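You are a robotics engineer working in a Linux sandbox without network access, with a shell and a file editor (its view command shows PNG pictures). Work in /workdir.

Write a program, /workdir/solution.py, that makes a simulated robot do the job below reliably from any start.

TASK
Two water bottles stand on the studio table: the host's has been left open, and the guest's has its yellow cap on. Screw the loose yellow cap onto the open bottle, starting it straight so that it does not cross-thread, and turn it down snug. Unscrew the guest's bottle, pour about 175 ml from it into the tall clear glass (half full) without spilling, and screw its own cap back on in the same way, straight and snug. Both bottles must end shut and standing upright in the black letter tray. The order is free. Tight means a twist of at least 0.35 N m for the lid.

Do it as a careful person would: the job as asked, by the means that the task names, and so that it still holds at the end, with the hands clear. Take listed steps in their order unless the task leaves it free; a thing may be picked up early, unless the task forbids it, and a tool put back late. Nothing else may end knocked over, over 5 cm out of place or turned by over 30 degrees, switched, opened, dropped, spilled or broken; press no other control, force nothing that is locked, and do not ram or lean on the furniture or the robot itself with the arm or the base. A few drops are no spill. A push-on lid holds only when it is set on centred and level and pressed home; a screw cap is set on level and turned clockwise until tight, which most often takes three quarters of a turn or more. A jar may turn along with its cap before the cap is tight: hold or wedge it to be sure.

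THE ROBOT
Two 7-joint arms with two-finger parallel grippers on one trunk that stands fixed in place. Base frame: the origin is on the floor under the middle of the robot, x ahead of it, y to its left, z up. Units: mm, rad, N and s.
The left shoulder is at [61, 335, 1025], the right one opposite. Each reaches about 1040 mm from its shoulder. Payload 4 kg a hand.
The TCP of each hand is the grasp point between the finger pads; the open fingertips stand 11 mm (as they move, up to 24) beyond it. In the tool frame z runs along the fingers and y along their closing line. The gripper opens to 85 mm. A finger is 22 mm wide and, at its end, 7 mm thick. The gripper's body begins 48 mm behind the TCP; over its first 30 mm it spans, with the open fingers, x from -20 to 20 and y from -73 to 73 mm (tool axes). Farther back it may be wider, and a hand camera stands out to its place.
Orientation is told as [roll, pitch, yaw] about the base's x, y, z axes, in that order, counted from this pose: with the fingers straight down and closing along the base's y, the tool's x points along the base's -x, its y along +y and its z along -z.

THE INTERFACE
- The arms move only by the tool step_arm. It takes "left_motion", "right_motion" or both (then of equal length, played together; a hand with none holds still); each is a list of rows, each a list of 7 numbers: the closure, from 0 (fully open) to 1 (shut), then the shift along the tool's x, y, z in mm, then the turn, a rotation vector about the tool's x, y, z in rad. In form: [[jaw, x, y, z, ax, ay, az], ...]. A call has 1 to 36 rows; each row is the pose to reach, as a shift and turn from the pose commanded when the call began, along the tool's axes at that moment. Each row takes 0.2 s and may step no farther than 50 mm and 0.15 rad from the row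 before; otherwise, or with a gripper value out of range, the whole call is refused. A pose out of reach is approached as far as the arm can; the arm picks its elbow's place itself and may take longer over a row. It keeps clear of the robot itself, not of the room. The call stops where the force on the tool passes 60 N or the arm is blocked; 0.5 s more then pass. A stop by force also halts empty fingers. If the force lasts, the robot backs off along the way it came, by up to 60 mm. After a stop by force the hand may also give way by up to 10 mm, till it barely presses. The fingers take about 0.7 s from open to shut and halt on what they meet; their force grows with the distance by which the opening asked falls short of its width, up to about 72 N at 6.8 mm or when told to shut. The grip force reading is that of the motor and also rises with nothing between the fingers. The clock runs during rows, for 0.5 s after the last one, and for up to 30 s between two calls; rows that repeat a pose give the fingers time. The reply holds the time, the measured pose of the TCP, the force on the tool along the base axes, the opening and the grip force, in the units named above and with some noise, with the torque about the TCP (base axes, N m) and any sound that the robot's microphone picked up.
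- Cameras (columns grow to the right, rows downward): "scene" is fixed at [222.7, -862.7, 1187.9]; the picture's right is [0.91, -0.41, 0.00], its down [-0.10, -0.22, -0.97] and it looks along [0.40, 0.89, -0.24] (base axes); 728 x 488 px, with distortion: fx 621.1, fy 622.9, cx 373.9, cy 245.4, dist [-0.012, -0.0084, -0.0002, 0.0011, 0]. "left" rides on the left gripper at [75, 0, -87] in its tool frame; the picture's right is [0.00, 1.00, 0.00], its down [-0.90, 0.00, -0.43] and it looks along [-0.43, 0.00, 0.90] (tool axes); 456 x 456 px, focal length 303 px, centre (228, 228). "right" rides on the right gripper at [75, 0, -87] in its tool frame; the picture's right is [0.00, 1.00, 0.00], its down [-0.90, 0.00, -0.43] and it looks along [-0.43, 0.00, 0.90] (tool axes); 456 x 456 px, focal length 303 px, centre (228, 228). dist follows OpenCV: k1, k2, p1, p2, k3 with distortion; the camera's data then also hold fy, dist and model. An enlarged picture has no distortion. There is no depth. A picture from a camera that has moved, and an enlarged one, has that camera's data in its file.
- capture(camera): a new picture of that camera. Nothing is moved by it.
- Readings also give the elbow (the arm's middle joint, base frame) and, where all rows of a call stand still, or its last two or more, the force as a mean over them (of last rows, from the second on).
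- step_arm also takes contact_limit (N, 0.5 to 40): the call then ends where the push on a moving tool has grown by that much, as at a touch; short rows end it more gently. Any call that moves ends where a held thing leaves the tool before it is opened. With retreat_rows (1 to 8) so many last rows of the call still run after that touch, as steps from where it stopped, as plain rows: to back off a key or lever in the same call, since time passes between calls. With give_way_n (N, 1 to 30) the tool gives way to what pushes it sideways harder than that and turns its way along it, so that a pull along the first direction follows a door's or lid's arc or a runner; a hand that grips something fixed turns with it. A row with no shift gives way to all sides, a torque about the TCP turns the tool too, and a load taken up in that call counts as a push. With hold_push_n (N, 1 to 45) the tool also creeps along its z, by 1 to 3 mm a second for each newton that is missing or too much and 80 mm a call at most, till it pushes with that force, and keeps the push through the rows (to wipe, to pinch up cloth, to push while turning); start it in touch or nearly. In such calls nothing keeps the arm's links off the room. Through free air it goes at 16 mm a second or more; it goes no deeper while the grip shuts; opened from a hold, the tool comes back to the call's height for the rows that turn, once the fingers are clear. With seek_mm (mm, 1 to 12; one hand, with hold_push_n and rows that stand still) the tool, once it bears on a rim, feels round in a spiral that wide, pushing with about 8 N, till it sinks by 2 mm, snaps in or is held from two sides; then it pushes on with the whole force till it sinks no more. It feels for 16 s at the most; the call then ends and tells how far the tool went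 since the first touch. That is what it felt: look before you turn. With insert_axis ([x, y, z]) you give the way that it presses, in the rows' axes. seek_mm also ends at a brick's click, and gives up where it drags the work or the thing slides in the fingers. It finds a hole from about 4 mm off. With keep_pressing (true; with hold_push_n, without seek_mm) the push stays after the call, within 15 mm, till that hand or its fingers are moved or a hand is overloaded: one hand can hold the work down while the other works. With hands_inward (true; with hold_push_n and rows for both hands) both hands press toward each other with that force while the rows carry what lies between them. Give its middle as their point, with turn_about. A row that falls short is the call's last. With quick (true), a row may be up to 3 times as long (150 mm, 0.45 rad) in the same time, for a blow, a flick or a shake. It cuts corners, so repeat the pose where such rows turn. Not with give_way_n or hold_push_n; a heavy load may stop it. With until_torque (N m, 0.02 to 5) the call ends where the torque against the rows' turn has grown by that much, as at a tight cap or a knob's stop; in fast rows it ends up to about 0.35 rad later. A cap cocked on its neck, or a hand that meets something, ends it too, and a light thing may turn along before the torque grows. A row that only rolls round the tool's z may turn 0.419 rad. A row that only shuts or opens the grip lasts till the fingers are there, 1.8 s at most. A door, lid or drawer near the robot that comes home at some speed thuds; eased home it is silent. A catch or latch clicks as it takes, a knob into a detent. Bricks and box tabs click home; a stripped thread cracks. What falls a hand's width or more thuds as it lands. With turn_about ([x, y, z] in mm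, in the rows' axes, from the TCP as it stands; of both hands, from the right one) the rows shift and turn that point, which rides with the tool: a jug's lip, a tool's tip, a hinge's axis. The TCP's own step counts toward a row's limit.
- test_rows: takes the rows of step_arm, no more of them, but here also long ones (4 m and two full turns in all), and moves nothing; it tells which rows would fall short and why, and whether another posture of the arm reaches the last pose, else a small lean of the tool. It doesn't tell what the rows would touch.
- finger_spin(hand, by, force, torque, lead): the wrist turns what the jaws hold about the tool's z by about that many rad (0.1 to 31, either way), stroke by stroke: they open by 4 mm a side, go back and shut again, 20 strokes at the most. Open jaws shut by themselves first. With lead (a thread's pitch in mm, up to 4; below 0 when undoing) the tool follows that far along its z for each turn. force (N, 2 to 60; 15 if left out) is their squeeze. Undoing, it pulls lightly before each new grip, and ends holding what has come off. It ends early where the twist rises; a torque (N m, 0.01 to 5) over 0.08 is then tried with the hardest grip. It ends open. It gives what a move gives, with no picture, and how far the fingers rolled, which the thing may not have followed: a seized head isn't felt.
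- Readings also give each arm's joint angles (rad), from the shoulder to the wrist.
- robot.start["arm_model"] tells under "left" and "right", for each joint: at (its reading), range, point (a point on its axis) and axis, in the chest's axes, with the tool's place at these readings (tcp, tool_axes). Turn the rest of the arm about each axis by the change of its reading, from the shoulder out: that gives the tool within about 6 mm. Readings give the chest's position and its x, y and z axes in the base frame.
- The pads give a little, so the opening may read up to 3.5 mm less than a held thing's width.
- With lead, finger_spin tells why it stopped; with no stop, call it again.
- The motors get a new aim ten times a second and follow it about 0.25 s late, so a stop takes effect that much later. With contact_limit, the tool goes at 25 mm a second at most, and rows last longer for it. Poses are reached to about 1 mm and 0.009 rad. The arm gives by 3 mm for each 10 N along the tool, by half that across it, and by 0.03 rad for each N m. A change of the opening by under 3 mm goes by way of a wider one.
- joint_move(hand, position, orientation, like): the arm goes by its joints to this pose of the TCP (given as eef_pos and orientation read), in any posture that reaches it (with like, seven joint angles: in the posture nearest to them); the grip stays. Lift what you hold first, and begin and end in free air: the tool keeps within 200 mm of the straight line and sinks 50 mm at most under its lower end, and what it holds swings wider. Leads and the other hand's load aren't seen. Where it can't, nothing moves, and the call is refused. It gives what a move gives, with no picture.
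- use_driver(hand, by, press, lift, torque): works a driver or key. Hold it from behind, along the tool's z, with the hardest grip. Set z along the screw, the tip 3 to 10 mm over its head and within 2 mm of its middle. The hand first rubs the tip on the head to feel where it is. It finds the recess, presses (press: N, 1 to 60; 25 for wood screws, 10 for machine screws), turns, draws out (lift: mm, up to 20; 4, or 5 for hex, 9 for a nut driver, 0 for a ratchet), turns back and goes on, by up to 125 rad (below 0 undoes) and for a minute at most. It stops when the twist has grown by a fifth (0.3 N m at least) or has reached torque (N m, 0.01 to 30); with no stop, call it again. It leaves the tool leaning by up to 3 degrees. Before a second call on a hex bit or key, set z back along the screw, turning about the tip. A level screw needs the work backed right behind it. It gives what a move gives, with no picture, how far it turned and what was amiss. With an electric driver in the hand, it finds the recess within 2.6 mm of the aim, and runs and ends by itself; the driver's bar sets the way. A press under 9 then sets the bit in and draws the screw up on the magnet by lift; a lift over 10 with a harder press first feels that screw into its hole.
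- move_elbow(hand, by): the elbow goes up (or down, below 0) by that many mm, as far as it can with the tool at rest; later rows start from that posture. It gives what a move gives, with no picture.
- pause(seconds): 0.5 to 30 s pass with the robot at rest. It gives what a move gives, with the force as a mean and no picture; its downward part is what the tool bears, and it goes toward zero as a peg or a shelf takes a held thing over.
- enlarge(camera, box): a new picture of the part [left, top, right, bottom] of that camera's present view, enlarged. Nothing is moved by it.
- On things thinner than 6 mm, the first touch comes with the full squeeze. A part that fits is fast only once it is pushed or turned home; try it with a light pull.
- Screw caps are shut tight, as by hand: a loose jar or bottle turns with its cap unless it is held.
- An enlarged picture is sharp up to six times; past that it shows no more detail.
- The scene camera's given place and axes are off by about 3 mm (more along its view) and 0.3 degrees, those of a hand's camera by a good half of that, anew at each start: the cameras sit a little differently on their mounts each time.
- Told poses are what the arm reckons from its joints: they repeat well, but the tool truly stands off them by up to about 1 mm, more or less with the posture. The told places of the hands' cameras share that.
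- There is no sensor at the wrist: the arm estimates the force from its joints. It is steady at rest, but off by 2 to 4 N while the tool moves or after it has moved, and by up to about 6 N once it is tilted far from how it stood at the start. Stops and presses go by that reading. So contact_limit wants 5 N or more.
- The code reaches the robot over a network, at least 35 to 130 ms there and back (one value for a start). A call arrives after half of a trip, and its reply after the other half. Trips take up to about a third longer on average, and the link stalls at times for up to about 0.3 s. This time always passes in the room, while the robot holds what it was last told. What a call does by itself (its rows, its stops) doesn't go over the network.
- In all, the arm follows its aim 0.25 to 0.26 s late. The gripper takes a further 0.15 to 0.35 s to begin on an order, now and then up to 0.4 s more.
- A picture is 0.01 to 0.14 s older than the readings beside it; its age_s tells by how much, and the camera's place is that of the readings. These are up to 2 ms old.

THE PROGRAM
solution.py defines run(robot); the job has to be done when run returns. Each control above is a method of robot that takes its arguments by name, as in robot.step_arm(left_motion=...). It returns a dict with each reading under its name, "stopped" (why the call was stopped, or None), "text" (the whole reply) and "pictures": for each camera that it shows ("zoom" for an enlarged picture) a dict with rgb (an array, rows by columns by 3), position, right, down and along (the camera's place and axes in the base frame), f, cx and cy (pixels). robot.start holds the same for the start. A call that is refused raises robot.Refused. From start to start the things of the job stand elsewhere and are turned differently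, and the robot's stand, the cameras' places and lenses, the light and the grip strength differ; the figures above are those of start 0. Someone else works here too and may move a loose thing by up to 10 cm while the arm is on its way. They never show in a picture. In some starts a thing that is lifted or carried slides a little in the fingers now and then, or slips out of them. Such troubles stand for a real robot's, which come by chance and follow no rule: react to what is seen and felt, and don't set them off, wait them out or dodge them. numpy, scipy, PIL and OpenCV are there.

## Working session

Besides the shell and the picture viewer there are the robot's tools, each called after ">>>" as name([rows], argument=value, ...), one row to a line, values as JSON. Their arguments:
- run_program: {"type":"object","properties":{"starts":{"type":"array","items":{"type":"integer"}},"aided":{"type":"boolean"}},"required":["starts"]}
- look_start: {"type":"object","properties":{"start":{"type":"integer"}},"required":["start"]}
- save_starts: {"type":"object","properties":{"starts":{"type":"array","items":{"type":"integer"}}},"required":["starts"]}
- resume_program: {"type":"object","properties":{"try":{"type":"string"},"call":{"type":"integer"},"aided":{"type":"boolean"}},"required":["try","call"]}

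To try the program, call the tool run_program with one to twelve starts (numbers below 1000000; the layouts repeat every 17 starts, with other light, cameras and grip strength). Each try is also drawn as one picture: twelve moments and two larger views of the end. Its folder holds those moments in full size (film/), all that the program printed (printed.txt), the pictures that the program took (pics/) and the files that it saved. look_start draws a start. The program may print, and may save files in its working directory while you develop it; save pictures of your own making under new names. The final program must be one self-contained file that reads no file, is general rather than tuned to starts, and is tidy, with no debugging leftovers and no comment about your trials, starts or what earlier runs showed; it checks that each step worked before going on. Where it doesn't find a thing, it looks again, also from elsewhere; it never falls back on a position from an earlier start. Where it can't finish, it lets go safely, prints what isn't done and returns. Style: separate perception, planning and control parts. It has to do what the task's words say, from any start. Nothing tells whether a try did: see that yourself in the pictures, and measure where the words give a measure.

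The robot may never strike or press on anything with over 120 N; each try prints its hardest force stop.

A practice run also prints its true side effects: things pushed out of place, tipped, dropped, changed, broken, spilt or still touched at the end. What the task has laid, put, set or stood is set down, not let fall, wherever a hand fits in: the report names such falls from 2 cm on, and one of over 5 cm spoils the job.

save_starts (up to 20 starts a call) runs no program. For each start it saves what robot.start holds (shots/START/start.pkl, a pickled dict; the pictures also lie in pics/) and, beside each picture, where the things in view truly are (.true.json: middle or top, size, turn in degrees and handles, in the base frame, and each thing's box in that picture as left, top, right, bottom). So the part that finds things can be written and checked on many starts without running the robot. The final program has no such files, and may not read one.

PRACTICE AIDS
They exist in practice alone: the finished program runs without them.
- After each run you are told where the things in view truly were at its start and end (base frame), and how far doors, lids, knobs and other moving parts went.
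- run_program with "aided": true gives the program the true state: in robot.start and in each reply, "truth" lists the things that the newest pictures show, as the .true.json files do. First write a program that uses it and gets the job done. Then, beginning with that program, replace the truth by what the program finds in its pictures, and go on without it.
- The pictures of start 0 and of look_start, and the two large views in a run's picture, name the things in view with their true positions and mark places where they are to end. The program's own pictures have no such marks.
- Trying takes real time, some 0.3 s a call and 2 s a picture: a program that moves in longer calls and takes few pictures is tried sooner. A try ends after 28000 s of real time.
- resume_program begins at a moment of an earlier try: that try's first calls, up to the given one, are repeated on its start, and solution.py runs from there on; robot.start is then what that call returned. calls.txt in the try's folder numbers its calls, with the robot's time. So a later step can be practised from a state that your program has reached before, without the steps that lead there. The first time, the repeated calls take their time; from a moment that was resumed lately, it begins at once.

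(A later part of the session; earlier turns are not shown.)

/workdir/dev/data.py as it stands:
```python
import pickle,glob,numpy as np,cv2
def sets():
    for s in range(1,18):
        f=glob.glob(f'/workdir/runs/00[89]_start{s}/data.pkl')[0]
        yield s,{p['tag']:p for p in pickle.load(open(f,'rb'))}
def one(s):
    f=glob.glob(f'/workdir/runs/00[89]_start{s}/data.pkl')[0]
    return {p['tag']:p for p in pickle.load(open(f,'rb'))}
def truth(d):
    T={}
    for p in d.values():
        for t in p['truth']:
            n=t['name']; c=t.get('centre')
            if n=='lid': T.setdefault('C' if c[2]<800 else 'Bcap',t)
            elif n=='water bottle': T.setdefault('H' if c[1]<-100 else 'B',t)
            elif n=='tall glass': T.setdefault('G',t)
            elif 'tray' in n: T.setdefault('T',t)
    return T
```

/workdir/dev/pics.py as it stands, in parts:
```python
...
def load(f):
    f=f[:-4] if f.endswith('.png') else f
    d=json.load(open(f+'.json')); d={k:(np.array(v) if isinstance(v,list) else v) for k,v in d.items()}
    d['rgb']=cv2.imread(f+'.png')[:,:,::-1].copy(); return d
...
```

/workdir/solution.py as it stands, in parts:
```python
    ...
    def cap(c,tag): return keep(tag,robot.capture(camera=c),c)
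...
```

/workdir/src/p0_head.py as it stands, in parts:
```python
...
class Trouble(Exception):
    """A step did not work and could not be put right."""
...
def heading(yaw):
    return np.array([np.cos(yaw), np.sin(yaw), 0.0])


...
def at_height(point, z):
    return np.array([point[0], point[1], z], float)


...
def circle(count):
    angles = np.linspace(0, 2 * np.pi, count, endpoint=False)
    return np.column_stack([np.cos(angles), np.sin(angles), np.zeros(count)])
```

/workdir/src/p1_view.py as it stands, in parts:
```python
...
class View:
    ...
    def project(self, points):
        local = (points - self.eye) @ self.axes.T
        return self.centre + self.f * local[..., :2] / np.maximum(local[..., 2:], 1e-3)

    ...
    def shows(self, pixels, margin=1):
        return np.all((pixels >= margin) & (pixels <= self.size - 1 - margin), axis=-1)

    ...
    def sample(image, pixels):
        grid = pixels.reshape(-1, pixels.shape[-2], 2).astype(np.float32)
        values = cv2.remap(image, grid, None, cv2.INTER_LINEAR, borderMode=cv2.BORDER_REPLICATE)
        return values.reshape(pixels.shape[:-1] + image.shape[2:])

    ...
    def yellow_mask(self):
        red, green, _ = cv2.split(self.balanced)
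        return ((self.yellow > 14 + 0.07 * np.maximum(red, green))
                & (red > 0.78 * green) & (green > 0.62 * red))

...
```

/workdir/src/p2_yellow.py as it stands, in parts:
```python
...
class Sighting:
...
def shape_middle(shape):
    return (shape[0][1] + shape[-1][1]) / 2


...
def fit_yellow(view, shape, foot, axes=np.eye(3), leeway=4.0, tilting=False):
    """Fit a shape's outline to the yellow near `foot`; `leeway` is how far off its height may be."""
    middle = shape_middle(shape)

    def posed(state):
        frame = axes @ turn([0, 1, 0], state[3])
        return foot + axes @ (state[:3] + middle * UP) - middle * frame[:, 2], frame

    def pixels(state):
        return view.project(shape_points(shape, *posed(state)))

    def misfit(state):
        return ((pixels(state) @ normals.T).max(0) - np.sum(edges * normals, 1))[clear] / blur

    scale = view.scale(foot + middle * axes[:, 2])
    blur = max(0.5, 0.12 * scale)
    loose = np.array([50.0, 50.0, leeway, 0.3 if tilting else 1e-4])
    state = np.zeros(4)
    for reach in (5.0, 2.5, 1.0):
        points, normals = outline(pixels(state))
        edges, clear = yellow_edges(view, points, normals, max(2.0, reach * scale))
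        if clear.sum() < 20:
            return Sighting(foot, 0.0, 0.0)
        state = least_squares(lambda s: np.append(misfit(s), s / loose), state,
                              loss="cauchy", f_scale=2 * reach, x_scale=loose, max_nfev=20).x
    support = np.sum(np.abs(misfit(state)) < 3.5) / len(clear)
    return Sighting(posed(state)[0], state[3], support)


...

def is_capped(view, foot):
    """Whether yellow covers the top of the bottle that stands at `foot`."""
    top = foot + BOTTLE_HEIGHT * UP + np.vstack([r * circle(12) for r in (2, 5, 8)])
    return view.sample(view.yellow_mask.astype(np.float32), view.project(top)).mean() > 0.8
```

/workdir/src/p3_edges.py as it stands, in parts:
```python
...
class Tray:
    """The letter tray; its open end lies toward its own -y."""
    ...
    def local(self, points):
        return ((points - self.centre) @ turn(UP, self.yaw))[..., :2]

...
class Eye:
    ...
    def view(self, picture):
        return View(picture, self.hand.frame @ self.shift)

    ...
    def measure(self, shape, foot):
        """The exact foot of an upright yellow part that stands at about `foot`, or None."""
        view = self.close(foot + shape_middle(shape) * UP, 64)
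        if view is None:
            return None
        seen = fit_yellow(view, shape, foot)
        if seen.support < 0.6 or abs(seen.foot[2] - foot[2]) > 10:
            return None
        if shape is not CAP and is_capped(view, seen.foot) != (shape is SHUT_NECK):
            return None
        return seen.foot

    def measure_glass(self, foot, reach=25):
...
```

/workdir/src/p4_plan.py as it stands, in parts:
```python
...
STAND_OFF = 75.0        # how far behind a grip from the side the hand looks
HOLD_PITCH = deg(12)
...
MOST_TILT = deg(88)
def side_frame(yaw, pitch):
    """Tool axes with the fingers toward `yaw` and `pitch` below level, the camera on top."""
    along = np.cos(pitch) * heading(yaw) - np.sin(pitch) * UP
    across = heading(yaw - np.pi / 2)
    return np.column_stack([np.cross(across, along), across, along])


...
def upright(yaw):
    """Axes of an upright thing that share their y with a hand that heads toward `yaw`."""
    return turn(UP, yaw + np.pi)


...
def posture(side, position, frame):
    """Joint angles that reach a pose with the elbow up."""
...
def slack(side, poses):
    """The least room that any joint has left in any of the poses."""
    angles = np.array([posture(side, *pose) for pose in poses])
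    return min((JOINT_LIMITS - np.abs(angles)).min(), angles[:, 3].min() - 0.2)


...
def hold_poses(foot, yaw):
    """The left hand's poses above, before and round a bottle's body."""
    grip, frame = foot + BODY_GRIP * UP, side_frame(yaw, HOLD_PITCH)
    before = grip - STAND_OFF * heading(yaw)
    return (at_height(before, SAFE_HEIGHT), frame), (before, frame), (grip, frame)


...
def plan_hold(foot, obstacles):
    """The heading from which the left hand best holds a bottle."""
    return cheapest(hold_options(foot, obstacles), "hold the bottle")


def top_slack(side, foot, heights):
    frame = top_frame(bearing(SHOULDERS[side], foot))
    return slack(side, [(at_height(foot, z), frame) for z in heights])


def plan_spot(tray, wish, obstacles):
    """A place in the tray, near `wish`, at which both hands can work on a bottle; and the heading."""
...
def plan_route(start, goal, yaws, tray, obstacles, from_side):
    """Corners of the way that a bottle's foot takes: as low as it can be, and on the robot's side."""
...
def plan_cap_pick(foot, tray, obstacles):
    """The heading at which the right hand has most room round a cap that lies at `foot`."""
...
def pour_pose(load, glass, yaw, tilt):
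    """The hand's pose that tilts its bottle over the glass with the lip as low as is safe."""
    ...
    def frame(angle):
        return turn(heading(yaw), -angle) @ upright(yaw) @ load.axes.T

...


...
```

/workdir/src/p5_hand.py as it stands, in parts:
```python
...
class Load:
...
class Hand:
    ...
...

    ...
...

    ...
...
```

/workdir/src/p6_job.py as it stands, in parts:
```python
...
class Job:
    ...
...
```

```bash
    position = at_height(glass + 3 * forward, lip_z) - frame(angle) @ lip
    early = max(0.0, 1 - tilt / READY_TILT)
    position[2] += early * (POUR_CARRY - (frame(0) @ load.foot)[2] - position[2])
    return position, frame(tilt)


def plan_pour(load, glass, start, start_yaw, obstacles):
    """The heading of the left hand while it pours."""
    options = []
    for yaw in deg(np.arange(-95, -34, 5)):
        poses = [pour_pose(load, glass, yaw, tilt) for tilt in np.linspace(0, MOST_TILT, 7)]
        for share in (0.25, 0.5, 0.75):
            between = start_yaw + share * (yaw - start_yaw)
            poses.append((start + share * (poses[0][0] - start), side_frame(between, HOLD_PITCH)))
        body = glass - np.array([[60], [120], [180]]) * heading(yaw + np.pi / 2)
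        free = min(room(body, BOTTLE_RADIUS, obstacles), hand_room(poses[0][0], yaw, obstacles))
        options.append((strain(slack("left", poses), free) + abs(yaw - deg(-65)), yaw))
    return cheapest(options, "pour")


def aim(position, target, above_axis=0.0):
    """A pose from which the hand's camera shows a target, that angle above its picture's middle."""
    yaw, pitch = bearing(position, target), 0.0
    for _ in range(3):
        eye = position + side_frame(yaw, pitch) @ [75, 0, -87]
        pitch = np.arctan2(eye[2] - target[2], gap(eye, target)) - deg(25.5) + above_axis
    return position, side_frame(yaw, pitch)


def glass_watch_pose(glass, spot, tray):
    """Where the right hand watches the glass, past the cap that it holds and clear of the left."""
    x = min(glass[0] + 60, tray.centre[0] + 70)
    return aim(np.array([x, spot[1] - 210, SAFE_HEIGHT]), glass + GLASS_HEIGHT / 2 * UP, deg(14))


def lookouts(side):
    """Poses from which a hand's camera sees its half of the table; the later ones are spares."""
    sign = 1 if side == "left" else -1
    places = [(370, 130, -10, 55), (370, 420, 0, 55), (330, 280, 0, 45), (400, 620, 5, 55),
              (480, 400, 0, 65), (480, 130, -10, 65)]
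    return [(np.array([x, sign * y, 1190.0]), side_frame(sign * deg(yaw), deg(pitch)))
            for x, y, yaw, pitch in places]


def rest_pose(side, tray):
    """A pose out of the other hand's way, with the tray in view."""
    position = np.array([270.0, 520.0 if side == "left" else -520.0, 1240.0])
    return aim(position, tray.centre, deg(10))
E
cat > p5_hand.py <<'E'


# ---------------------------------------------------------------- control

OPEN, ROUND_BODY, ROUND_CAP, LOOSE_ON_CAP = 0.0, 0.1, 0.42, 0.53
ON_BODY, ON_CAP, HARD_ON_CAP = 0.35, 0.70, 0.73
THREAD_LEAD = 4.0 / (2 * np.pi)
REFERENCE = np.diag([-1.0, 1.0, -1.0])


@dataclass(eq=False)
class Thing:
    """A cap or a bottle, known by its yellow part, and where it last stood."""
    name: str
    shape: tuple
    foot: np.ndarray = None


@dataclass
class Load:
    """How a held thing sits in the hand, in the tool's axes."""
    thing: Thing
    width: float
    foot: np.ndarray
    axes: np.ndarray
    seen_tilt: float = 0.0
    slid: float = 0.0
    leaned: float = 0.0


class Hand:
    """One arm with its gripper and camera."""

    def __init__(self, robot, side, readings):
        self.robot, self.side, self.readings = robot, side, readings
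        self.jaw = OPEN
        self.load = None
        self.eye = Eye(robot, self)

    def read(self, name):
        return np.array(self.readings[f"{self.side}_{name}"], float)

    @property
    def position(self):
        return self.read("eef_pos")

    @property
    def frame(self):
        return Rotation.from_euler("xyz", self.read("orientation")).as_matrix() @ REFERENCE

    @property
    def yaw(self):
        return wrap(bearing((0, 0), self.frame[:, 1]) + np.pi / 2)

    @property
    def sideways(self):
        return self.frame[2, 2] > -0.5

    def call(self, control, **arguments):
        """Use a control of the robot; returns why it stopped early, or None."""
        try:
            reply = getattr(self.robot, control)(**arguments)
        except self.robot.Refused as refusal:
            raise Trouble(f"the {self.side} hand's {control} was refused: {refusal}") from None
        self.readings.update(reply)
        if self.load and self.read("grip_width") < self.load.width - 3.5:
            self.lose_load()
        return reply["stopped"]

    def play(self, poses, **options):
        """Pass through poses, one to a row; returns why the hand stopped early, or None."""
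        position, frame = self.position, self.frame
        for first in range(0, len(poses), 36):
            rows, spin = [], np.zeros(3)
            for target, axes in poses[first:first + 36]:
                short = Rotation.from_matrix(frame.T @ axes).as_rotvec()
                long = short - 2 * np.pi * short / max(np.linalg.norm(short), 1e-9)
                spin = min(short, long, key=lambda way: np.linalg.norm(way - spin))
                rows.append([self.jaw, *map(float, frame.T @ (target - position)), *map(float, spin)])
            stopped = self.call("step_arm", **{f"{self.side}_motion": rows}, **options)
            if stopped:
                return stopped
            position, frame = target, axes
        return None

    def follow(self, poses):
        """Pass through poses, which has to bring the hand to the last one."""
        stopped = self.play(poses)
        if stopped or np.linalg.norm(self.position - poses[-1][0]) > 8:
            raise Trouble(f"the {self.side} hand did not get through: {stopped or 'out of reach'}")

    def line(self, position, frame, step, eased=True):
        """Poses on the straight way to a pose."""
        start, axes = self.position, self.frame
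        spin = Rotation.from_matrix(axes.T @ frame).as_rotvec()
        rows = max(np.linalg.norm(position - start) / step, np.linalg.norm(spin) / 0.14)
        shares = ease(rows) if eased else np.linspace(0, 1, int(rows) + 2)[1:]
        return [(start + share * (position - start), axes @ turn(spin, share)) for share in shares]

    def go(self, position, frame=None):
        frame = self.frame if frame is None else frame
        self.follow(self.line(position, frame, 25 if self.load else 45))

    def swing(self, position, frame):
        """Go by the joints to a pose high above the table, ending with the elbow up."""
        angles = Rotation.from_matrix(frame @ REFERENCE).as_euler("xyz")
        stopped = self.call("joint_move", hand=self.side, position=position.tolist(),
                            orientation=angles.tolist(),
                            like=posture(self.side, position, frame).tolist())
        if stopped or np.linalg.norm(self.position - position) > 8:
            raise Trouble(f"the {self.side} arm did not get through: {stopped or 'out of reach'}")

    def feel(self, position, frame=None, step=1.5, limit=6):
        """Move gently toward a pose; returns whether the hand met something on the way."""
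        frame = self.frame if frame is None else frame
        return bool(self.play(self.line(position, frame, step, eased=False), contact_limit=limit))

    def creep(self, position, frame):
        """Move to a pose beside or round a thing, where nothing should be met."""
        if self.feel(position, frame, 5, 9) and self.feel(position, frame, 2, 9):
            raise Trouble(f"the {self.side} hand met something on its way in")

    def roll_poses(self, angle, step, rise=0.0):
        """Poses that turn the hand anticlockwise, seen from above, about the thing that it holds."""
        position, frame = self.position, self.frame
        pivot = position + frame @ self.load.foot if self.load else position
        turns = np.linspace(0, angle, int(abs(angle) / step) + 2)[1:]
        return [(pivot + turn(UP, a) @ (position - pivot) + rise * a * UP, turn(UP, a) @ frame)
                for a in turns]

    def pause(self, seconds):
        self.call("pause", seconds=seconds)

    def set_jaw(self, jaw):
        self.jaw = jaw
        self.play([(self.position, self.frame)])

    def release(self, jaw):
        self.load = None
        self.set_jaw(jaw)

    def take(self, thing, jaw, width):
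        """Grip a thing that stands upright between the fingers."""
        self.set_jaw(jaw)
        self.pause(0.5)
        if abs(self.read("grip_width") - width) > 3.5 or self.read("grip_force") < 12:
            raise Trouble(f"the {self.side} hand did not get hold of the {thing.name}")
        self.adopt(thing)

    def adopt(self, thing):
        """Note how the gripped thing sits in the hand while it is known to be upright."""
        foot = self.frame.T @ (thing.foot - self.position) * [1, 0, 1]
        self.load = Load(thing, self.read("grip_width"), foot, self.frame.T @ upright(self.yaw))
        seen = self.sight_load()
        if seen is None:
            raise Trouble(f"the {thing.name} does not sit in the {self.side} hand as it should")
        middle = shape_middle(thing.shape) * UP
        part = seen.foot + self.load.axes @ turn([0, 1, 0], seen.tilt) @ middle
        self.load.foot = (part - self.load.axes @ middle) * [1, 0, 1]
        self.load.seen_tilt = seen.tilt

    def sight_load(self):
        """Fit the held thing in a new picture; its foot is given in the tool's axes."""
        shape, frame = self.load.thing.shape, self.frame
        foot, axes = self.position + frame @ self.load.foot, frame @ self.load.axes
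        view = self.eye.close(foot + shape_middle(shape) * axes[:, 2], 64)
        if view is None:
            return None
        for x, z in ((0, 0), (0, -7), (7, 0), (-7, 0), (0, -14), (7, -7), (-7, -7), (0, -21)):
            seen = fit_yellow(view, shape, foot + axes @ [x, 0, z], axes, 10, tilting=True)
            if seen.support > 0.6:
                return Sighting(frame.T @ (seen.foot - self.position), seen.tilt, seen.support)
        return None

    def check_load(self):
        """Look at the held thing and note how it has slid; returns whether it has."""
        seen, load = self.sight_load(), self.load
        if seen is None:
            raise Trouble(f"the {load.thing.name} has moved out of sight in the {self.side} hand")
        middle = shape_middle(load.thing.shape) * UP
        part = (seen.foot + load.axes @ turn([0, 1, 0], seen.tilt) @ middle) * [1, 0, 1]
        slid = np.linalg.norm(part - load.foot - load.axes @ middle)
        leaned = seen.tilt - load.seen_tilt
        if slid < 1.0 and abs(leaned) < deg(2):
            return False
        print(f"The {load.thing.name} has slid by {slid:.1f} mm and {np.degrees(leaned):.1f} degrees.")
        load.axes = load.axes @ turn([0, 1, 0], leaned)
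        load.foot = part - load.axes @ middle
        load.slid += slid
        load.leaned += leaned
        return True

    def lose_load(self):
        thing = self.load.thing
        thing.foot = at_height(self.position + self.frame @ self.load.foot, thing.foot[2])
        self.load = None
        raise Trouble(f"the {thing.name} slipped out of the {self.side} hand")

    def pose_for(self, foot, yaw):
        """The pose that puts the held thing upright with its foot at `foot`."""
        frame = upright(yaw) @ self.load.axes.T
        return foot - frame @ self.load.foot, frame

    @property
    def load_foot(self):
        return self.position + self.frame @ self.load.foot

    def carry(self, corners, yaw):
        """Take the held thing's foot along a line with corners, turning to `yaw` on the way."""
        points = trace([self.load_foot, *corners], 1)
        start, change = self.yaw, wrap(yaw - self.yaw)
        shares = ease(max(len(points) / 22, abs(change) / 0.1))
        self.follow([self.pose_for(points[round(share * (len(points) - 1))], start + share * change)
                     for share in shares])

    def set_down(self, foot):
        """Lower the held thing until it stands at `foot`."""
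        self.carry([foot + 25 * UP], self.yaw)
        self.check_load()
        self.carry([foot + 7 * UP], self.yaw)
        for _ in range(3):
            if self.feel(*self.pose_for(foot - 9 * UP, self.yaw)) and self.load_foot[2] < foot[2] + 5:
                self.load.thing.foot = at_height(self.load_foot, foot[2])
                return
        raise Trouble(f"the {self.load.thing.name} did not come to stand")

    def withdraw(self):
        """Let go of what stands between the fingers and rise clear of everything."""
        if self.position[2] < SAFE_HEIGHT - 20 and self.sideways and not self.load:
            self.release(OPEN)
            self.go(self.position - STAND_OFF * heading(self.yaw))
        elif not self.load and self.jaw > LOOSE_ON_CAP:
            self.release(LOOSE_ON_CAP)
        if self.position[2] < SAFE_HEIGHT - 5:
            self.go(at_height(self.position, SAFE_HEIGHT))


def ease(rows):
    """Shares of a way that starts and ends slowly and is nowhere faster than one of `rows` rows."""
    count = int(rows * np.pi / 2) + 1
    return (1 - np.cos(np.pi * np.arange(1, count + 1) / count)) / 2
E
cat > p6_job.py <<'E'


SURVEY_AREA = ((250.0, -650.0), (880.0, 720.0))
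POUR_LEVEL = GLASS_FLOOR + 175e3 / (np.pi * GLASS_BORE ** 2)
LEVEL_PER_TILT = 8.5 / deg(1)
SNUG = 0.55


class Job:
    """What is known of the table, and the steps of the job."""

    def __init__(self, robot):
        readings = dict(robot.start)
        self.left, self.right = (Hand(robot, side, readings) for side in ("left", "right"))
        self.host = Thing("host's bottle", OPEN_NECK)
        self.guest = Thing("guest's bottle", SHUT_NECK)
        self.caps = {self.host: Thing("host's cap", CAP), self.guest: Thing("guest's cap", CAP)}
        self.tray = self.glass = self.level = None
        self.tight = set()
        self.calibrated = False

    # Finding things

    def floor_at(self, point):
        return TRAY_FLOOR if self.tray and self.tray.contains(point) else TABLE

    def obstacles(self, *apart_from):
        standing = [b.foot for b in (self.host, self.guest) if b not in apart_from]
        return [foot for foot in (*standing, self.glass) if foot is not None]

    def spot(self, hand, thing, view=None):
        """Look for a thing from where the hand is, first at its last place; True if it was found."""
        def places():
            if thing.foot is not None:
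                yield thing.foot
            found = yellow_candidates(view or hand.eye.wide(), thing.shape, TABLE)
            if thing.foot is not None:
                found.sort(key=lambda foot: gap(foot, thing.foot))
            others = [] if thing.shape is CAP else self.obstacles(thing)
            yield from [foot for foot in found if room([foot], 0, others) > 10][:3]

        for place in places():
            foot = hand.eye.measure(thing.shape, at_height(place, self.floor_at(place)))
            if foot is not None:
                thing.foot = at_height(foot, self.floor_at(foot))
                return True
        return False

    def look_round(self, found, what):
        """Take the free hands from lookout to lookout until `found(hand)` holds."""
        for hand in (self.right, self.left):
            if hand.load and hand is self.left:
                continue
            hand.withdraw()
            for pose in lookouts(hand.side):
                if self.left.load and pose[0][1] > -200:
                    continue
                hand.swing(*pose)
                if found(hand):
                    self.rest(hand)
                    return
            self.rest(hand)
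        raise Trouble(f"the {what} is nowhere to be seen")

    def home_in(self, hand, thing, pose_over):
        """Bring a hand over a thing until a look from there finds it where it was expected."""
        for _ in range(5):
            expected = thing.foot
            hand.swing(*pose_over(expected))
            if not self.spot(hand, thing):
                self.look_round(lambda looker: self.spot(looker, thing), thing.name)
            elif gap(thing.foot, expected) < 12:
                return
        raise Trouble(f"the {thing.name} does not stay in its place")

    def survey(self):
        """Find the bottles, the loose cap, the tray and the glass."""
        views = []
        for index in range(len(lookouts("left"))):
            for hand in (self.right, self.left):
                (hand.go if index else hand.swing)(*lookouts(hand.side)[index])
                views.append(hand.eye.wide())
                for thing in (self.host, self.guest, self.caps[self.host]):
                    if thing.foot is None:
                        self.spot(hand, thing, views[-1])
            if index == 0:
                continue
            if self.tray is None:
                self.tray = locate_tray(views, *SURVEY_AREA, deg(np.arange(-45, 45.1, 1.5)))
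            things = (self.host, self.guest, self.caps[self.host])
            if self.tray and all(thing.foot is not None for thing in things) and self.pick_glass(views):
                return
        raise Trouble("not everything that the job needs is in sight")

    def pick_glass(self, views, low=SURVEY_AREA[0], high=SURVEY_AREA[1]):
        """Let the left hand look down into the likeliest places until one holds the glass."""
        bottles = [self.host.foot, self.guest.foot]
        places = [foot for score, foot in glass_candidates(views, low, high, 1.5)
                  if score > 0.15 and room([foot], 0, bottles) > 20 and not self.tray.contains(foot)]
        for foot in places[:3]:
            if foot[1] < 100:
                self.rest(self.right)
            self.left.go(*aim(at_height(foot - [70, 0, 0], SAFE_HEIGHT + 20), foot + GLASS_HEIGHT * UP))
            self.glass = self.left.eye.measure_glass(foot, 12)
            if self.glass is not None:
                return True
        return False

    def find_glass(self):
        """Make sure of the glass's place with the empty left hand."""
        near = self.glass
        self.left.swing(*aim(at_height(near - [70, 0, 0], SAFE_HEIGHT + 20), near + GLASS_HEIGHT * UP))
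        self.glass = self.left.eye.measure_glass(near)
        views = []
        for pose in lookouts("left"):
            if self.glass is not None:
                return
            self.left.go(*pose)
            views.append(self.left.eye.wide())
            if len(views) > 1:
                self.pick_glass(views)
        if self.glass is None:
            self.glass = near
            raise Trouble("the glass is nowhere to be seen")

    def check_tray(self):
        """Let the right hand look at the tray again; returns whether it has been moved."""
        old = self.tray
        tray = locate_tray([self.right.eye.wide()], old.centre[:2] - 350, old.centre[:2] + 350,
                           old.yaw + deg(np.arange(-30, 30.1, 1.5)))
        if tray and (gap(tray.centre, old.centre) > 12 or abs(tray.yaw - old.yaw) > deg(4)):
            print("The tray has been moved.")
            self.tray = tray
        return self.tray is not old

    def calibrate(self, bottle):
        """Find where the right camera truly sits, from two looks at a neck with the wrist rolled."""
        hand, ahead = self.right, bearing(SHOULDERS["right"], bottle.foot)
        hand.swing(bottle.foot + (CAP_SEAT + CAP_GRIP + HOVER) * UP, top_frame(ahead + 1.4))
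        feet, frames = [], []
        for roll in (-2.8, None):
            feet.append(hand.eye.measure(bottle.shape, bottle.foot))
            frames.append(hand.frame)
            if feet[-1] is None:
                raise Trouble(f"the neck of the {bottle.name} cannot be made out")
            if roll:
                hand.follow(hand.roll_poses(roll, 0.14))
        error = np.linalg.solve((frames[0] - frames[1])[:2, :2], (feet[0] - feet[1])[:2])
        error = np.append(error, bottle.foot[2] - np.mean(feet, axis=0)[2])
        hand.eye.shift -= error
        bottle.foot = at_height(feet[0] - frames[0] @ error, bottle.foot[2])
        self.calibrated = True

    # Holding and carrying bottles

    def rest(self, hand):
        pose = rest_pose(hand.side, self.tray)
        if np.linalg.norm(hand.position - pose[0]) > 10:
            hand.withdraw()
            hand.swing(*pose)

    def hold(self, bottle):
        """Grip a standing bottle's body with the left hand."""
        hand = self.left
        hand.release(OPEN)
        self.home_in(hand, bottle, lambda foot: hold_poses(foot, plan_hold(foot, self.obstacles(bottle)))[0])
        yaw = hand.yaw
        hand.go(*hold_poses(bottle.foot, yaw)[1])
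        self.close_on(bottle)

    def close_on(self, bottle):
        """Centre the open left hand on the bottle that stands before or in it, and grip."""
        hand, yaw = self.left, self.left.yaw
        foot = hand.eye.measure(bottle.shape if self.side_view_shows_cap else OPEN_NECK, bottle.foot)
        if foot is None:
            raise Trouble(f"the {bottle.name} is not in front of the left hand")
        bottle.foot = at_height(foot, bottle.foot[2])
        hand.creep(*hold_poses(bottle.foot, yaw)[2])
        hand.take(bottle, ON_BODY, 2 * BOTTLE_RADIUS - 2.5)

    side_view_shows_cap = True

    def lift_by_cap(self, bottle):
        """Grip a shut bottle's cap from above with the left hand."""
        hand, height = self.left, CAP_SEAT + CAP_GRIP - 2
        hand.release(ROUND_CAP)
        self.home_in(hand, bottle, lambda foot: (at_height(foot, SAFE_HEIGHT - 20), top_frame(0)))
        hand.go(bottle.foot + (height + 35) * UP, top_frame(0))
        foot = hand.eye.measure(bottle.shape, bottle.foot)
        if foot is None:
            raise Trouble(f"the {bottle.name} is not under the left hand")
        bottle.foot = at_height(foot, bottle.foot[2])
        hand.creep(bottle.foot + height * UP, top_frame(0))
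        hand.take(bottle, HARD_ON_CAP, 31.5)

    def put_in_tray(self, bottle):
        """Carry the held bottle to a place in the tray where both hands can work on it."""
        hand, wish = self.left, (0, -100) if bottle is self.host else (0, 60)
        self.check_tray()
        for _ in range(3):
            foot, yaw = plan_spot(self.tray, wish, self.obstacles(bottle))
            yaw = yaw if hand.sideways else hand.yaw
            route = plan_route(hand.load_foot, foot, (hand.yaw, yaw), self.tray,
                               self.obstacles(bottle), hand.sideways)
            hand.carry([at_height(hand.load_foot, LOW_CARRY)], hand.yaw)
            hand.check_load()
            hand.carry(route[:1], hand.yaw)
            hand.carry(route[1:], yaw)
            if not self.check_tray():
                hand.set_down(foot)
                return
        raise Trouble("the tray does not stay in its place")

    def regrip(self, bottle):
        """Let a bottle that has just been set down find its own upright, and hold it again."""
        self.left.release(ROUND_BODY)
        self.left.pause(0.7)
        self.close_on(bottle)

    def in_tray(self, bottle):
        return self.tray.contains(bottle.foot, BOTTLE_RADIUS + 5)

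    def hold_in_tray(self, bottle):
        """End with the bottle standing in the tray and the left hand round it."""
        hand = self.left
        if hand.load:
            return
        self.rest(self.right)
        by_cap = top_slack("left", bottle.foot, (980, SAFE_HEIGHT - 20)) > 0.1
        if not self.in_tray(bottle) and bottle.shape is SHUT_NECK and by_cap:
            self.find_glass()
            self.lift_by_cap(bottle)
            self.put_in_tray(bottle)
            hand.release(ROUND_CAP)
            hand.withdraw()
            self.find_glass()
        self.hold(bottle)
        if not self.in_tray(bottle):
            self.put_in_tray(bottle)
            self.regrip(bottle)

    # Caps

    def pick_cap(self, cap):
        """Pick a lying cap up with the right hand."""
        hand = self.right
        hand.release(ROUND_CAP)
        self.home_in(hand, cap, lambda foot: (
            at_height(foot, SAFE_HEIGHT), top_frame(plan_cap_pick(foot, self.tray, self.obstacles()))))
        frame = top_frame(hand.yaw)
        hand.go(cap.foot + (CAP_GRIP + 40) * UP, frame)
        foot = hand.eye.measure(CAP, cap.foot)
        if foot is None:
            raise Trouble(f"the {cap.name} is not under the right hand")
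        cap.foot = at_height(foot, cap.foot[2])
        hand.creep(cap.foot + CAP_GRIP * UP, frame)
        hand.take(cap, ON_CAP, 31.5)
        hand.go(hand.position + 25 * UP)
        hand.check_load()
        hand.withdraw()

    def seat_cap(self, bottle):
        """Set the held cap level and centred on the held bottle's neck."""
        hand, yaw = self.right, bearing(SHOULDERS["right"], bottle.foot) + 2.6
        hand.swing(at_height(bottle.foot, SAFE_HEIGHT), top_frame(yaw))
        hand.check_load()
        hand.go(*hand.pose_for(bottle.foot + (CAP_SEAT + HOVER) * UP, yaw))
        foot = hand.eye.measure(OPEN_NECK, bottle.foot)
        if foot is None:
            raise Trouble(f"the neck of the {bottle.name} cannot be made out")
        bottle.foot = at_height(foot, bottle.foot[2])
        above = bottle.foot + (MOUTH_HEIGHT + 3) * UP
        hand.go(*hand.pose_for(above + 12 * UP, yaw))
        hand.check_load()
        hand.go(*hand.pose_for(above, yaw))
        for _ in range(3):
            met = hand.feel(*hand.pose_for(bottle.foot + (CAP_SEAT - 3) * UP, yaw), step=1.0)
            if met and hand.load_foot[2] < bottle.foot[2] + CAP_SEAT + 6.5:
                return
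        raise Trouble(f"the cap does not go onto the {bottle.name}")

    def twist(self):
        """The torque about the upright that the right hand feels at rest."""
        self.right.pause(0.5)
        return float(self.right.read("moment")[2])

    def screw_down(self, bottle):
        """Turn the seated cap clockwise until it is snug."""
        hand, turned = self.right, 0.0
        for stroke in range(3):
            for angle, step in ((4.1, 0.14), (1.2, 0.04)):
                start = hand.yaw
                stopped = hand.play(hand.roll_poses(-angle, step), hold_push_n=6, until_torque=0.45)
                turned += (start - hand.yaw + 0.3) % (2 * np.pi) - 0.3
                if stopped:
                    break
            if stopped:
                break
            self.shift_grip(5.3)
        height = hand.load_foot[2] - bottle.foot[2] - CAP_SEAT
        print(f"turned {np.degrees(turned):.0f} height {height:.1f}")
        if not stopped or turned < deg(180) or height > 2.5:
            raise Trouble(f"the cap does not run down the thread of the {bottle.name}")
        slack_twist = self.twist()
        for _ in range(14):
            hand.play(hand.roll_poses(-0.02, 0.03))
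            felt = self.twist() - slack_twist
            print(f"twist {felt:.2f}")
            if felt > SNUG:
                return
        raise Trouble(f"the cap of the {bottle.name} does not get snug")

    def shift_grip(self, angle):
        """Roll the right hand round a cap that stays on its neck, and grip it again."""
        hand, cap, jaw = self.right, self.right.load.thing, self.right.jaw
        cap.foot = hand.load_foot
        hand.release(LOOSE_ON_CAP)
        hand.follow(hand.roll_poses(angle, 0.14))
        hand.take(cap, jaw, 31.5)

    def shut(self, bottle):
        """End with the bottle in the tray under its own cap, snug, and the hands off it."""
        hand = self.right
        self.hold_in_tray(bottle)
        if not self.calibrated:
            self.calibrate(bottle)
        if not hand.load:
            hand.withdraw()
            self.pick_cap(self.caps[bottle])
        self.seat_cap(bottle)
        self.screw_down(bottle)
        hand.release(LOOSE_ON_CAP)
        bottle.shape = SHUT_NECK
        self.tight.add(bottle)
        hand.go(bottle.foot + (CAP_SEAT + CAP_GRIP + HOVER) * UP)
        if hand.eye.measure(SHUT_NECK, bottle.foot) is None:
            print(f"The cap of the {bottle.name} does not look straight.")
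        self.rest(hand)
        self.left.release(OPEN)
        self.left.withdraw()

    def unscrew(self, bottle):
        """Take the cap off the held bottle with the right hand."""
        hand, cap = self.right, self.caps[bottle]
        frame = top_frame(bearing(SHOULDERS["right"], bottle.foot) - 2.6)
        hand.release(LOOSE_ON_CAP)
        hand.swing(at_height(bottle.foot, SAFE_HEIGHT), frame)
        hand.go(bottle.foot + (CAP_SEAT + CAP_GRIP + 40) * UP, frame)
        foot = hand.eye.measure(SHUT_NECK, bottle.foot)
        if foot is None:
            raise Trouble(f"the cap of the {bottle.name} cannot be made out")
        bottle.foot = at_height(foot, bottle.foot[2])
        cap.foot = bottle.foot + CAP_SEAT * UP
        hand.creep(cap.foot + CAP_GRIP * UP, frame)
        hand.take(cap, HARD_ON_CAP, 31.5)
        for _ in range(3):
            hand.follow(hand.roll_poses(0.4, 0.05, THREAD_LEAD))
            hand.follow(hand.roll_poses(4.8, 0.14, THREAD_LEAD + 0.2))
            if not hand.feel(hand.position + 14 * UP, limit=8):
                break
            self.shift_grip(-5.2)
        else:
            raise Trouble(f"the cap does not come off the {bottle.name}")
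        bottle.shape = OPEN_NECK
        hand.go(hand.position + (HOVER - 14) * UP)
        hand.adopt_lifted = None
        hand.check_load()
        if hand.eye.measure(OPEN_NECK, bottle.foot) is None:
            raise Trouble(f"the {bottle.name} does not look open")
        hand.withdraw()

    # Pouring

    def watch_glass(self):
        """Let the right hand look at the glass; returns whether it stands where it was thought to."""
        eye, near = self.right.eye, self.glass
        foot = eye.measure_glass(near)
        if foot is None:
            for _, place in glass_candidates([eye.wide()], near[:2] - 130, near[:2] + 130, 1.5)[:4]:
                foot = eye.measure_glass(place, 12)
                if foot is not None:
                    break
            else:
                raise Trouble("the glass is out of sight")
        if gap(foot, near) < 9:
            return True
        print("The glass has been moved.")
        self.glass = foot
        return False

    def tilt(self, yaw, start, end, step):
        """Turn the bottle over the glass from one tilt to another."""
        hand = self.left
        hand.follow([pour_pose(hand.load, self.glass, yaw, start + share * (end - start))
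                     for share in ease(abs(end - start) / step)])

    def pour(self, bottle):
        """Pour from the open, held bottle until the glass shows the wanted level."""
        hand = self.left
        self.right.swing(*glass_watch_pose(self.glass, bottle.foot, self.tray))
        hand.carry([at_height(bottle.foot, LOW_CARRY)], hand.yaw)
        hand.check_load()
        hand.carry([at_height(bottle.foot, POUR_CARRY)], hand.yaw)
        for _ in range(4):
            yaw = plan_pour(hand.load, self.glass, hand.position, hand.yaw, [self.host.foot])
            position, frame = pour_pose(hand.load, self.glass, yaw, 0.0)
            hand.carry([position + frame @ hand.load.foot], yaw)
            if not hand.check_load() and self.watch_glass():
                break
        else:
            raise Trouble("the bottle and the glass do not stay in their places")
        self.tilt(yaw, 0.0, READY_TILT, deg(4))
        tilt = READY_TILT
        try:
            hand.check_load()
            middle = self.glass + GLASS_HEIGHT / 2 * UP
            empty = self.right.eye.close(middle, 190)
            glass = locate_glass(empty, self.glass, 15)
            if glass is None:
                raise Trouble("the glass is not under the bottle")
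            self.level = GLASS_FLOOR
            while self.level < POUR_LEVEL - 1.5 and tilt < MOST_TILT:
                dry = deg(8) if tilt < deg(62) else deg(3)
                step = np.clip(0.7 * (POUR_LEVEL - self.level) / LEVEL_PER_TILT, deg(0.3), deg(3))
                step = max(step, dry if tilt < deg(62) else 0)
                self.tilt(yaw, tilt, tilt + step, deg(1.2))
                tilt += step
                hand.pause(1.5)
                self.level = water_level(empty, self.right.eye.close(middle, 190), glass)
                print(f"tilt {np.degrees(tilt):.1f} level {self.level}")
        finally:
            if hand.load:
                self.tilt(yaw, tilt, READY_TILT, deg(5))
                hand.pause(1.5)
                self.tilt(yaw, READY_TILT, 0.0, deg(4))
        self.level = water_level(empty, self.right.eye.close(middle, 190), glass)
        print(f"The glass holds about {np.pi * GLASS_BORE ** 2 * (self.level - GLASS_FLOOR) / 1e3:.0f} ml.")

    def bring_back(self, bottle):
        """Return the bottle from over the glass to its place in the tray."""
        hand = self.left
        self.rest(self.right)
        foot, yaw = bottle.foot, plan_hold(bottle.foot, self.obstacles(bottle))
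        if self.check_tray():
            foot, yaw = plan_spot(self.tray, (0, 60), self.obstacles(bottle))
        hand.check_load()
        hand.carry([at_height(foot, POUR_CARRY)], yaw)
        hand.set_down(foot)
        self.regrip(bottle)

    def serve_guest(self):
        bottle = self.guest
        if self.level is None:
            self.hold_in_tray(bottle)
            if bottle.shape is SHUT_NECK:
                self.unscrew(bottle)
            self.pour(bottle)
            self.bring_back(bottle)
        self.shut(bottle)


def run(robot):
    job = Job(robot)
    job.survey()
    job.shut(job.host)
    job.serve_guest()
E
python3 - <<'E'
s=open('/workdir/src/p3_edges.py').read()
s=s.replace('''def find_tray(views, low, high, yaws):
    """The tray pose whose wall tops and floor are drawn best, and its score."""''','''def locate_tray(views, low, high, yaws):
    """The tray pose whose wall tops and floor are drawn best, or None if none is drawn well."""''').replace("best = (-1.0, None)","best = (0.42, None)").replace("    return best\n","    return best[1]\n")
open('/workdir/src/p3_edges.py','w').write(s)
E
```

```text
(no output)
```

```bash
cd /workdir/src; python3 - <<'E'
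import re
def sub(f,a,b,n=1):
    s=open(f).read(); assert s.count(a)>=1,(f,a); open(f,'w').write(s.replace(a,b))
sub('p2_yellow.py','''    support = np.sum(np.abs(misfit(state)) < 3.5) / len(clear)
''','''    support = np.sum(np.abs(misfit(state)) < 3.5) / max(view.shows(points, 2).sum(), 40)
''')
sub('p2_yellow.py','''def is_capped(view, foot):
    """Whether yellow covers the top of the bottle that stands at `foot`."""
    top = foot + BOTTLE_HEIGHT * UP + np.vstack([r * circle(12) for r in (2, 5, 8)])
    return view.sample(view.yellow_mask.astype(np.float32), view.project(top)).mean() > 0.8
''','''def top_agrees(view, shape, foot):
    """Whether a bottle's top, if it is in the picture, is yellow just when the shape has a cap."""
    top = view.project(foot + MOUTH_HEIGHT * UP + np.vstack([r * circle(12) for r in (2, 5, 8)]))
    if shape is CAP or not view.shows(top).all():
        return True
    return (view.sample(view.yellow_mask.astype(np.float32), top).mean() > 0.8) == (shape is SHUT_NECK)
''')
sub('p3_edges.py','''        if seen.support < 0.6 or abs(seen.foot[2] - foot[2]) > 10:
            return None
        if shape is not CAP and is_capped(view, seen.foot) != (shape is SHUT_NECK):
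            return None
        return seen.foot
''','''        fits = seen.support > 0.6 and abs(seen.foot[2] - foot[2]) < 10
        return seen.foot if fits and top_agrees(view, shape, seen.foot) else None
''')
sub('p4_plan.py','before = grip - STAND_OFF * heading(yaw)','before = grip - STAND_OFF * heading(yaw) + 25 * UP')
sub('p5_hand.py','''    thing: Thing
    width: float''','''    thing: Thing
    shape: tuple
    width: float''')
sub('p5_hand.py','''        self.adopt(thing)

    def adopt(self, thing):
        """Note how the gripped thing sits in the hand while it is known to be upright."""
        foot = self.frame.T @ (thing.foot - self.position) * [1, 0, 1]
        self.load = Load(thing, self.read("grip_width"), foot, self.frame.T @ upright(self.yaw))
        seen = self.sight_load()
        if seen is None:
            raise Trouble(f"the {thing.name} does not sit in the {self.side} hand as it should")
        middle = shape_middle(thing.shape) * UP
''','''        foot = self.frame.T @ (thing.foot - self.position) * [1, 0, 1]
        self.load = Load(thing, OPEN_NECK if self.sideways else thing.shape,
                         self.read("grip_width"), foot, self.frame.T @ upright(self.yaw))

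    def learn_load(self):
        """See how the gripped thing sits in the hand while it is known to be upright."""
        seen = self.sight_load()
        if seen is None:
            raise Trouble(f"the {self.load.thing.name} does not sit rightly in the {self.side} hand")
        middle = shape_middle(self.load.shape) * UP
''')
sub('p5_hand.py','shape, frame = self.load.thing.shape, self.frame','shape, frame = self.load.shape, self.frame')
sub('p5_hand.py','middle = shape_middle(load.thing.shape) * UP','middle = shape_middle(load.shape) * UP')
sub('p6_job.py','bottle.shape if self.side_view_shows_cap else OPEN_NECK','bottle.shape')
sub('p6_job.py','''2 * BOTTLE_RADIUS - 2.5)

    side_view_shows_cap = True
''','''2 * BOTTLE_RADIUS - 2.5)
        hand.learn_load()
''')
sub('p6_job.py','''        hand.take(bottle, HARD_ON_CAP, 31.5)
''','''        hand.take(bottle, HARD_ON_CAP, 31.5)
        hand.learn_load()
''')
sub('p6_job.py','''        hand.take(cap, ON_CAP, 31.5)
''','''        hand.take(cap, ON_CAP, 31.5)
        hand.learn_load()
''')
sub('p6_job.py','''        hand.adopt_lifted = None
''','')
sub('p6_job.py','''            raise Trouble(f"the {bottle.name} does not look open")
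''','''            raise Trouble(f"the {bottle.name} does not look open")
        self.left.learn_load()
''')
sub('p6_job.py','''            for hand in (self.right, self.left):
                (hand.go''','''            for hand in (self.left, self.right):
                (hand.go''')
sub('p6_job.py','''        self.screw_down(bottle)
''','''        self.screw_down(bottle)
''')
E
cat > /workdir/dev/devtail.py <<'E'


# ======== DEV LOGGING (not part of the final program) ========
import time as _time, sys as _sys, traceback as _tb, builtins as _bi
_log = open('log.txt', 'w'); _T0 = _time.time(); _N = [0]
def _w(s): _log.write(s + '\n'); _log.flush()
def print(*a): _w('>>> ' + ' '.join(map(str, a))); _bi.print(*a)
def _f(v, n=1): return '[' + ' '.join(f'{x:.{n}f}' for x in np.ravel(v)) + ']'
def _who():
    return '/'.join(f.name for f in _tb.extract_stack()[:-2] if f.name not in ('run', 'call', 'play', 'follow', 'wrapped', '<module>', '<lambda>', 'places') and 'solution' in f.filename)[-60:]
class _Spy:
    def __init__(s, r): s._r = r; s.start = r.start; s.Refused = r.Refused; s.T = {}
    def __getattr__(s, name):
        def wrapped(**k):
            _N[0] += 1; t = _time.time()
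            r = getattr(s._r, name)(**k)
            o = f'{_N[0]} {_who()} {name}'
            if 'time' in r:
                h = k.get('hand') or ('left' if 'left_motion' in k else 'right' if 'right_motion' in k else None)
                for h in ([h] if h else ['left', 'right']):
                    o += f" {h[0].upper()} p{_f(r[h+'_eef_pos'])} F{_f(r[h+'_ft_force'],0)} Mz{r[h+'_moment'][2]:.2f} w{r[h+'_grip_width']} g{r[h+'_grip_force']:.0f}"
                    if name != 'pause': o += f" q{_f(r[h+'_joint angles'])}"
                o += f" t{r['time']:.0f}/{_time.time()-_T0:.0f}"
                if r['stopped']: o += ' STOP ' + r['stopped'][:150]
                ex = {a: b for a, b in r.items() if 'joints allow' not in a and not a.startswith(('left_', 'right_', 'chest', 'stopped')) and a not in ('text', 'time', 'truth', 'pictures')}
                if ex: o += f' EXTRA {ex}'
            _w(o)
            for t in r.get('truth', []):
                if t['name'] in ('water bottle', 'lid', 'tall glass', 'letter tray'):
                    key = (t['name'], tuple(t['centre']), t['tilt'])
                    if key not in s.T: s.T[key] = 1; _w(f"      TRUE {t['name']} {t['centre']} tilt {t['tilt']} yaw {t['yaw']}")
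            return r
        return wrapped
def _trace(name, fmt):
    f = globals()[name]
    def wrapped(*a, **k):
        r = f(*a, **k); _w(f'      {name} ' + fmt(r, *a)); return r
    globals()[name] = wrapped
_trace('fit_yellow', lambda r, v, sh, foot, *a: f"{len(sh)} {_f(r.foot)} d{_f(r.foot-foot)} tilt {np.degrees(r.tilt):.1f} sup {r.support:.2f}")
_trace('glass_candidates', lambda r, *a: ' '.join(f'{s:.2f}{_f(p[:2],0)}' for s, p in r[:3]))
_trace('locate_tray', lambda r, *a: f'{_f(r.centre)} {np.degrees(r.yaw):.1f}' if r else 'None')
_trace('cheapest', lambda r, o, what: f'{what}: {r}'.replace('\n', ''))
np.set_printoptions(precision=2, suppress=True, linewidth=200)
_run = run
def run(robot):
    try: _run(_Spy(robot))
    except Exception: _w(_tb.format_exc()); _bi.print(_tb.format_exc()[-400:])
    _w(f'END wall {_time.time()-_T0:.0f}')
E
cat > /workdir/dev/build.py <<'E'
import glob,sys
def source(upto='p9'):
    return ''.join(open(f).read() for f in sorted(glob.glob('/workdir/src/p*.py')) if f.split('/')[-1][:2]<=upto)
if __name__=='__main__':
    s=source()
    if 'final' not in sys.argv: s+=open('/workdir/dev/devtail.py').read()
    open('/workdir/solution.py','w').write(s); compile(s,'s','exec'); print(len(s.splitlines()),'lines')
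E
cd /workdir/dev; cat > t_plan.py <<'E'
from data import *
import time,build; exec(build.source('p6'))
np.set_printoptions(precision=0,suppress=True,linewidth=190)
dg=lambda a:int(round(np.degrees(a)))
rng=np.random.default_rng(0)
for s,d in sets():
    T=truth(d); P={k:at_height(v['centre'],750) for k,v in T.items()}; tray=Tray(P['T'],deg(T['T']['yaw'])); t0=time.time()
    y=plan_hold(P['H'],[P['B'],P['G']]); f,ys=plan_spot(tray,(0,-100),[P['B'],P['G']])
    r=plan_route(P['H'],f,(y,ys),tray,[P['B'],P['G']],True)
    yc=plan_cap_pick(P['C'],tray,[f,P['B'],P['G']])
    g,yg=plan_spot(tray,(0,60),[f,P['G']]); r2=plan_route(P['B'],g,(0,0),tray,[f,P['G']],False)
    F=side_frame(yg,HOLD_PITCH); load=Load(None,None,0,F.T@(-115*UP),F.T@upright(yg))
    yp=plan_pour(load,P['G'],at_height(g,1040),yg,[f])
    sl=slack('left',[pour_pose(load,P['G'],yp,t) for t in np.linspace(0,MOST_TILT,9)])
    print(s,'hold',dg(y),'spot',tray.local(f),dg(ys),len(r),r[0][2],'cap',dg(yc),'| spot',tray.local(g),dg(yg),f"{slack('left',hold_poses(g,yg)):.2f}",len(r2),'pour',dg(yp),f'{sl:.2f}',
      f"watch {slack('right',[glass_watch_pose(P['G'],g,tray)]):.2f} top {top_slack('left',P['B'],(980,1080)):.2f} rest {slack('right',[rest_pose('right',tray)]):.2f} {slack('left',[rest_pose('left',tray)]):.2f}",
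      f"gl {slack('left',[aim(at_height(P['G']-[70,0,0],1120),P['G']+150*UP)]):.2f} t={time.time()-t0:.1f}")
print([round(slack(h,[p]),2) for h in ('left','right') for p in lookouts(h)])
np.set_printoptions(precision=2)
for t in (0,20,40,55,65,70,76,83,88):
    p,F=pour_pose(load,P['G'],yp,deg(t)); print(t,p-P['G'],p+F@(load.foot+load.axes@[0,-11,213])-P['G'],posture('left',p,F))
E
python3 t_plan.py
```

```text
1 hold -50 spot [   0. -100.] -35 2 785.0 cap -13 | spot [-50.  75.] -70 0.31 2 pour -65 0.26 watch 0.28 top 0.57 rest -0.16 -0.21 gl 0.65 t=0.4
2 hold -50 spot [   0. -100.] -70 2 785.0 cap -21 | spot [-25.  75.] -70 0.26 2 pour -65 0.28 watch 0.56 top 0.34 rest -0.22 -0.22 gl 0.72 t=0.4Traceback (most recent call last):
  File "/workdir/dev/t_plan.py", line 13, in <module>
    yp=plan_pour(load,P['G'],at_height(g,1040),yg,[f])
  File "<string>", line 610, in plan_pour
  File "<string>", line 495, in cheapest
Trouble: no way to pour
```

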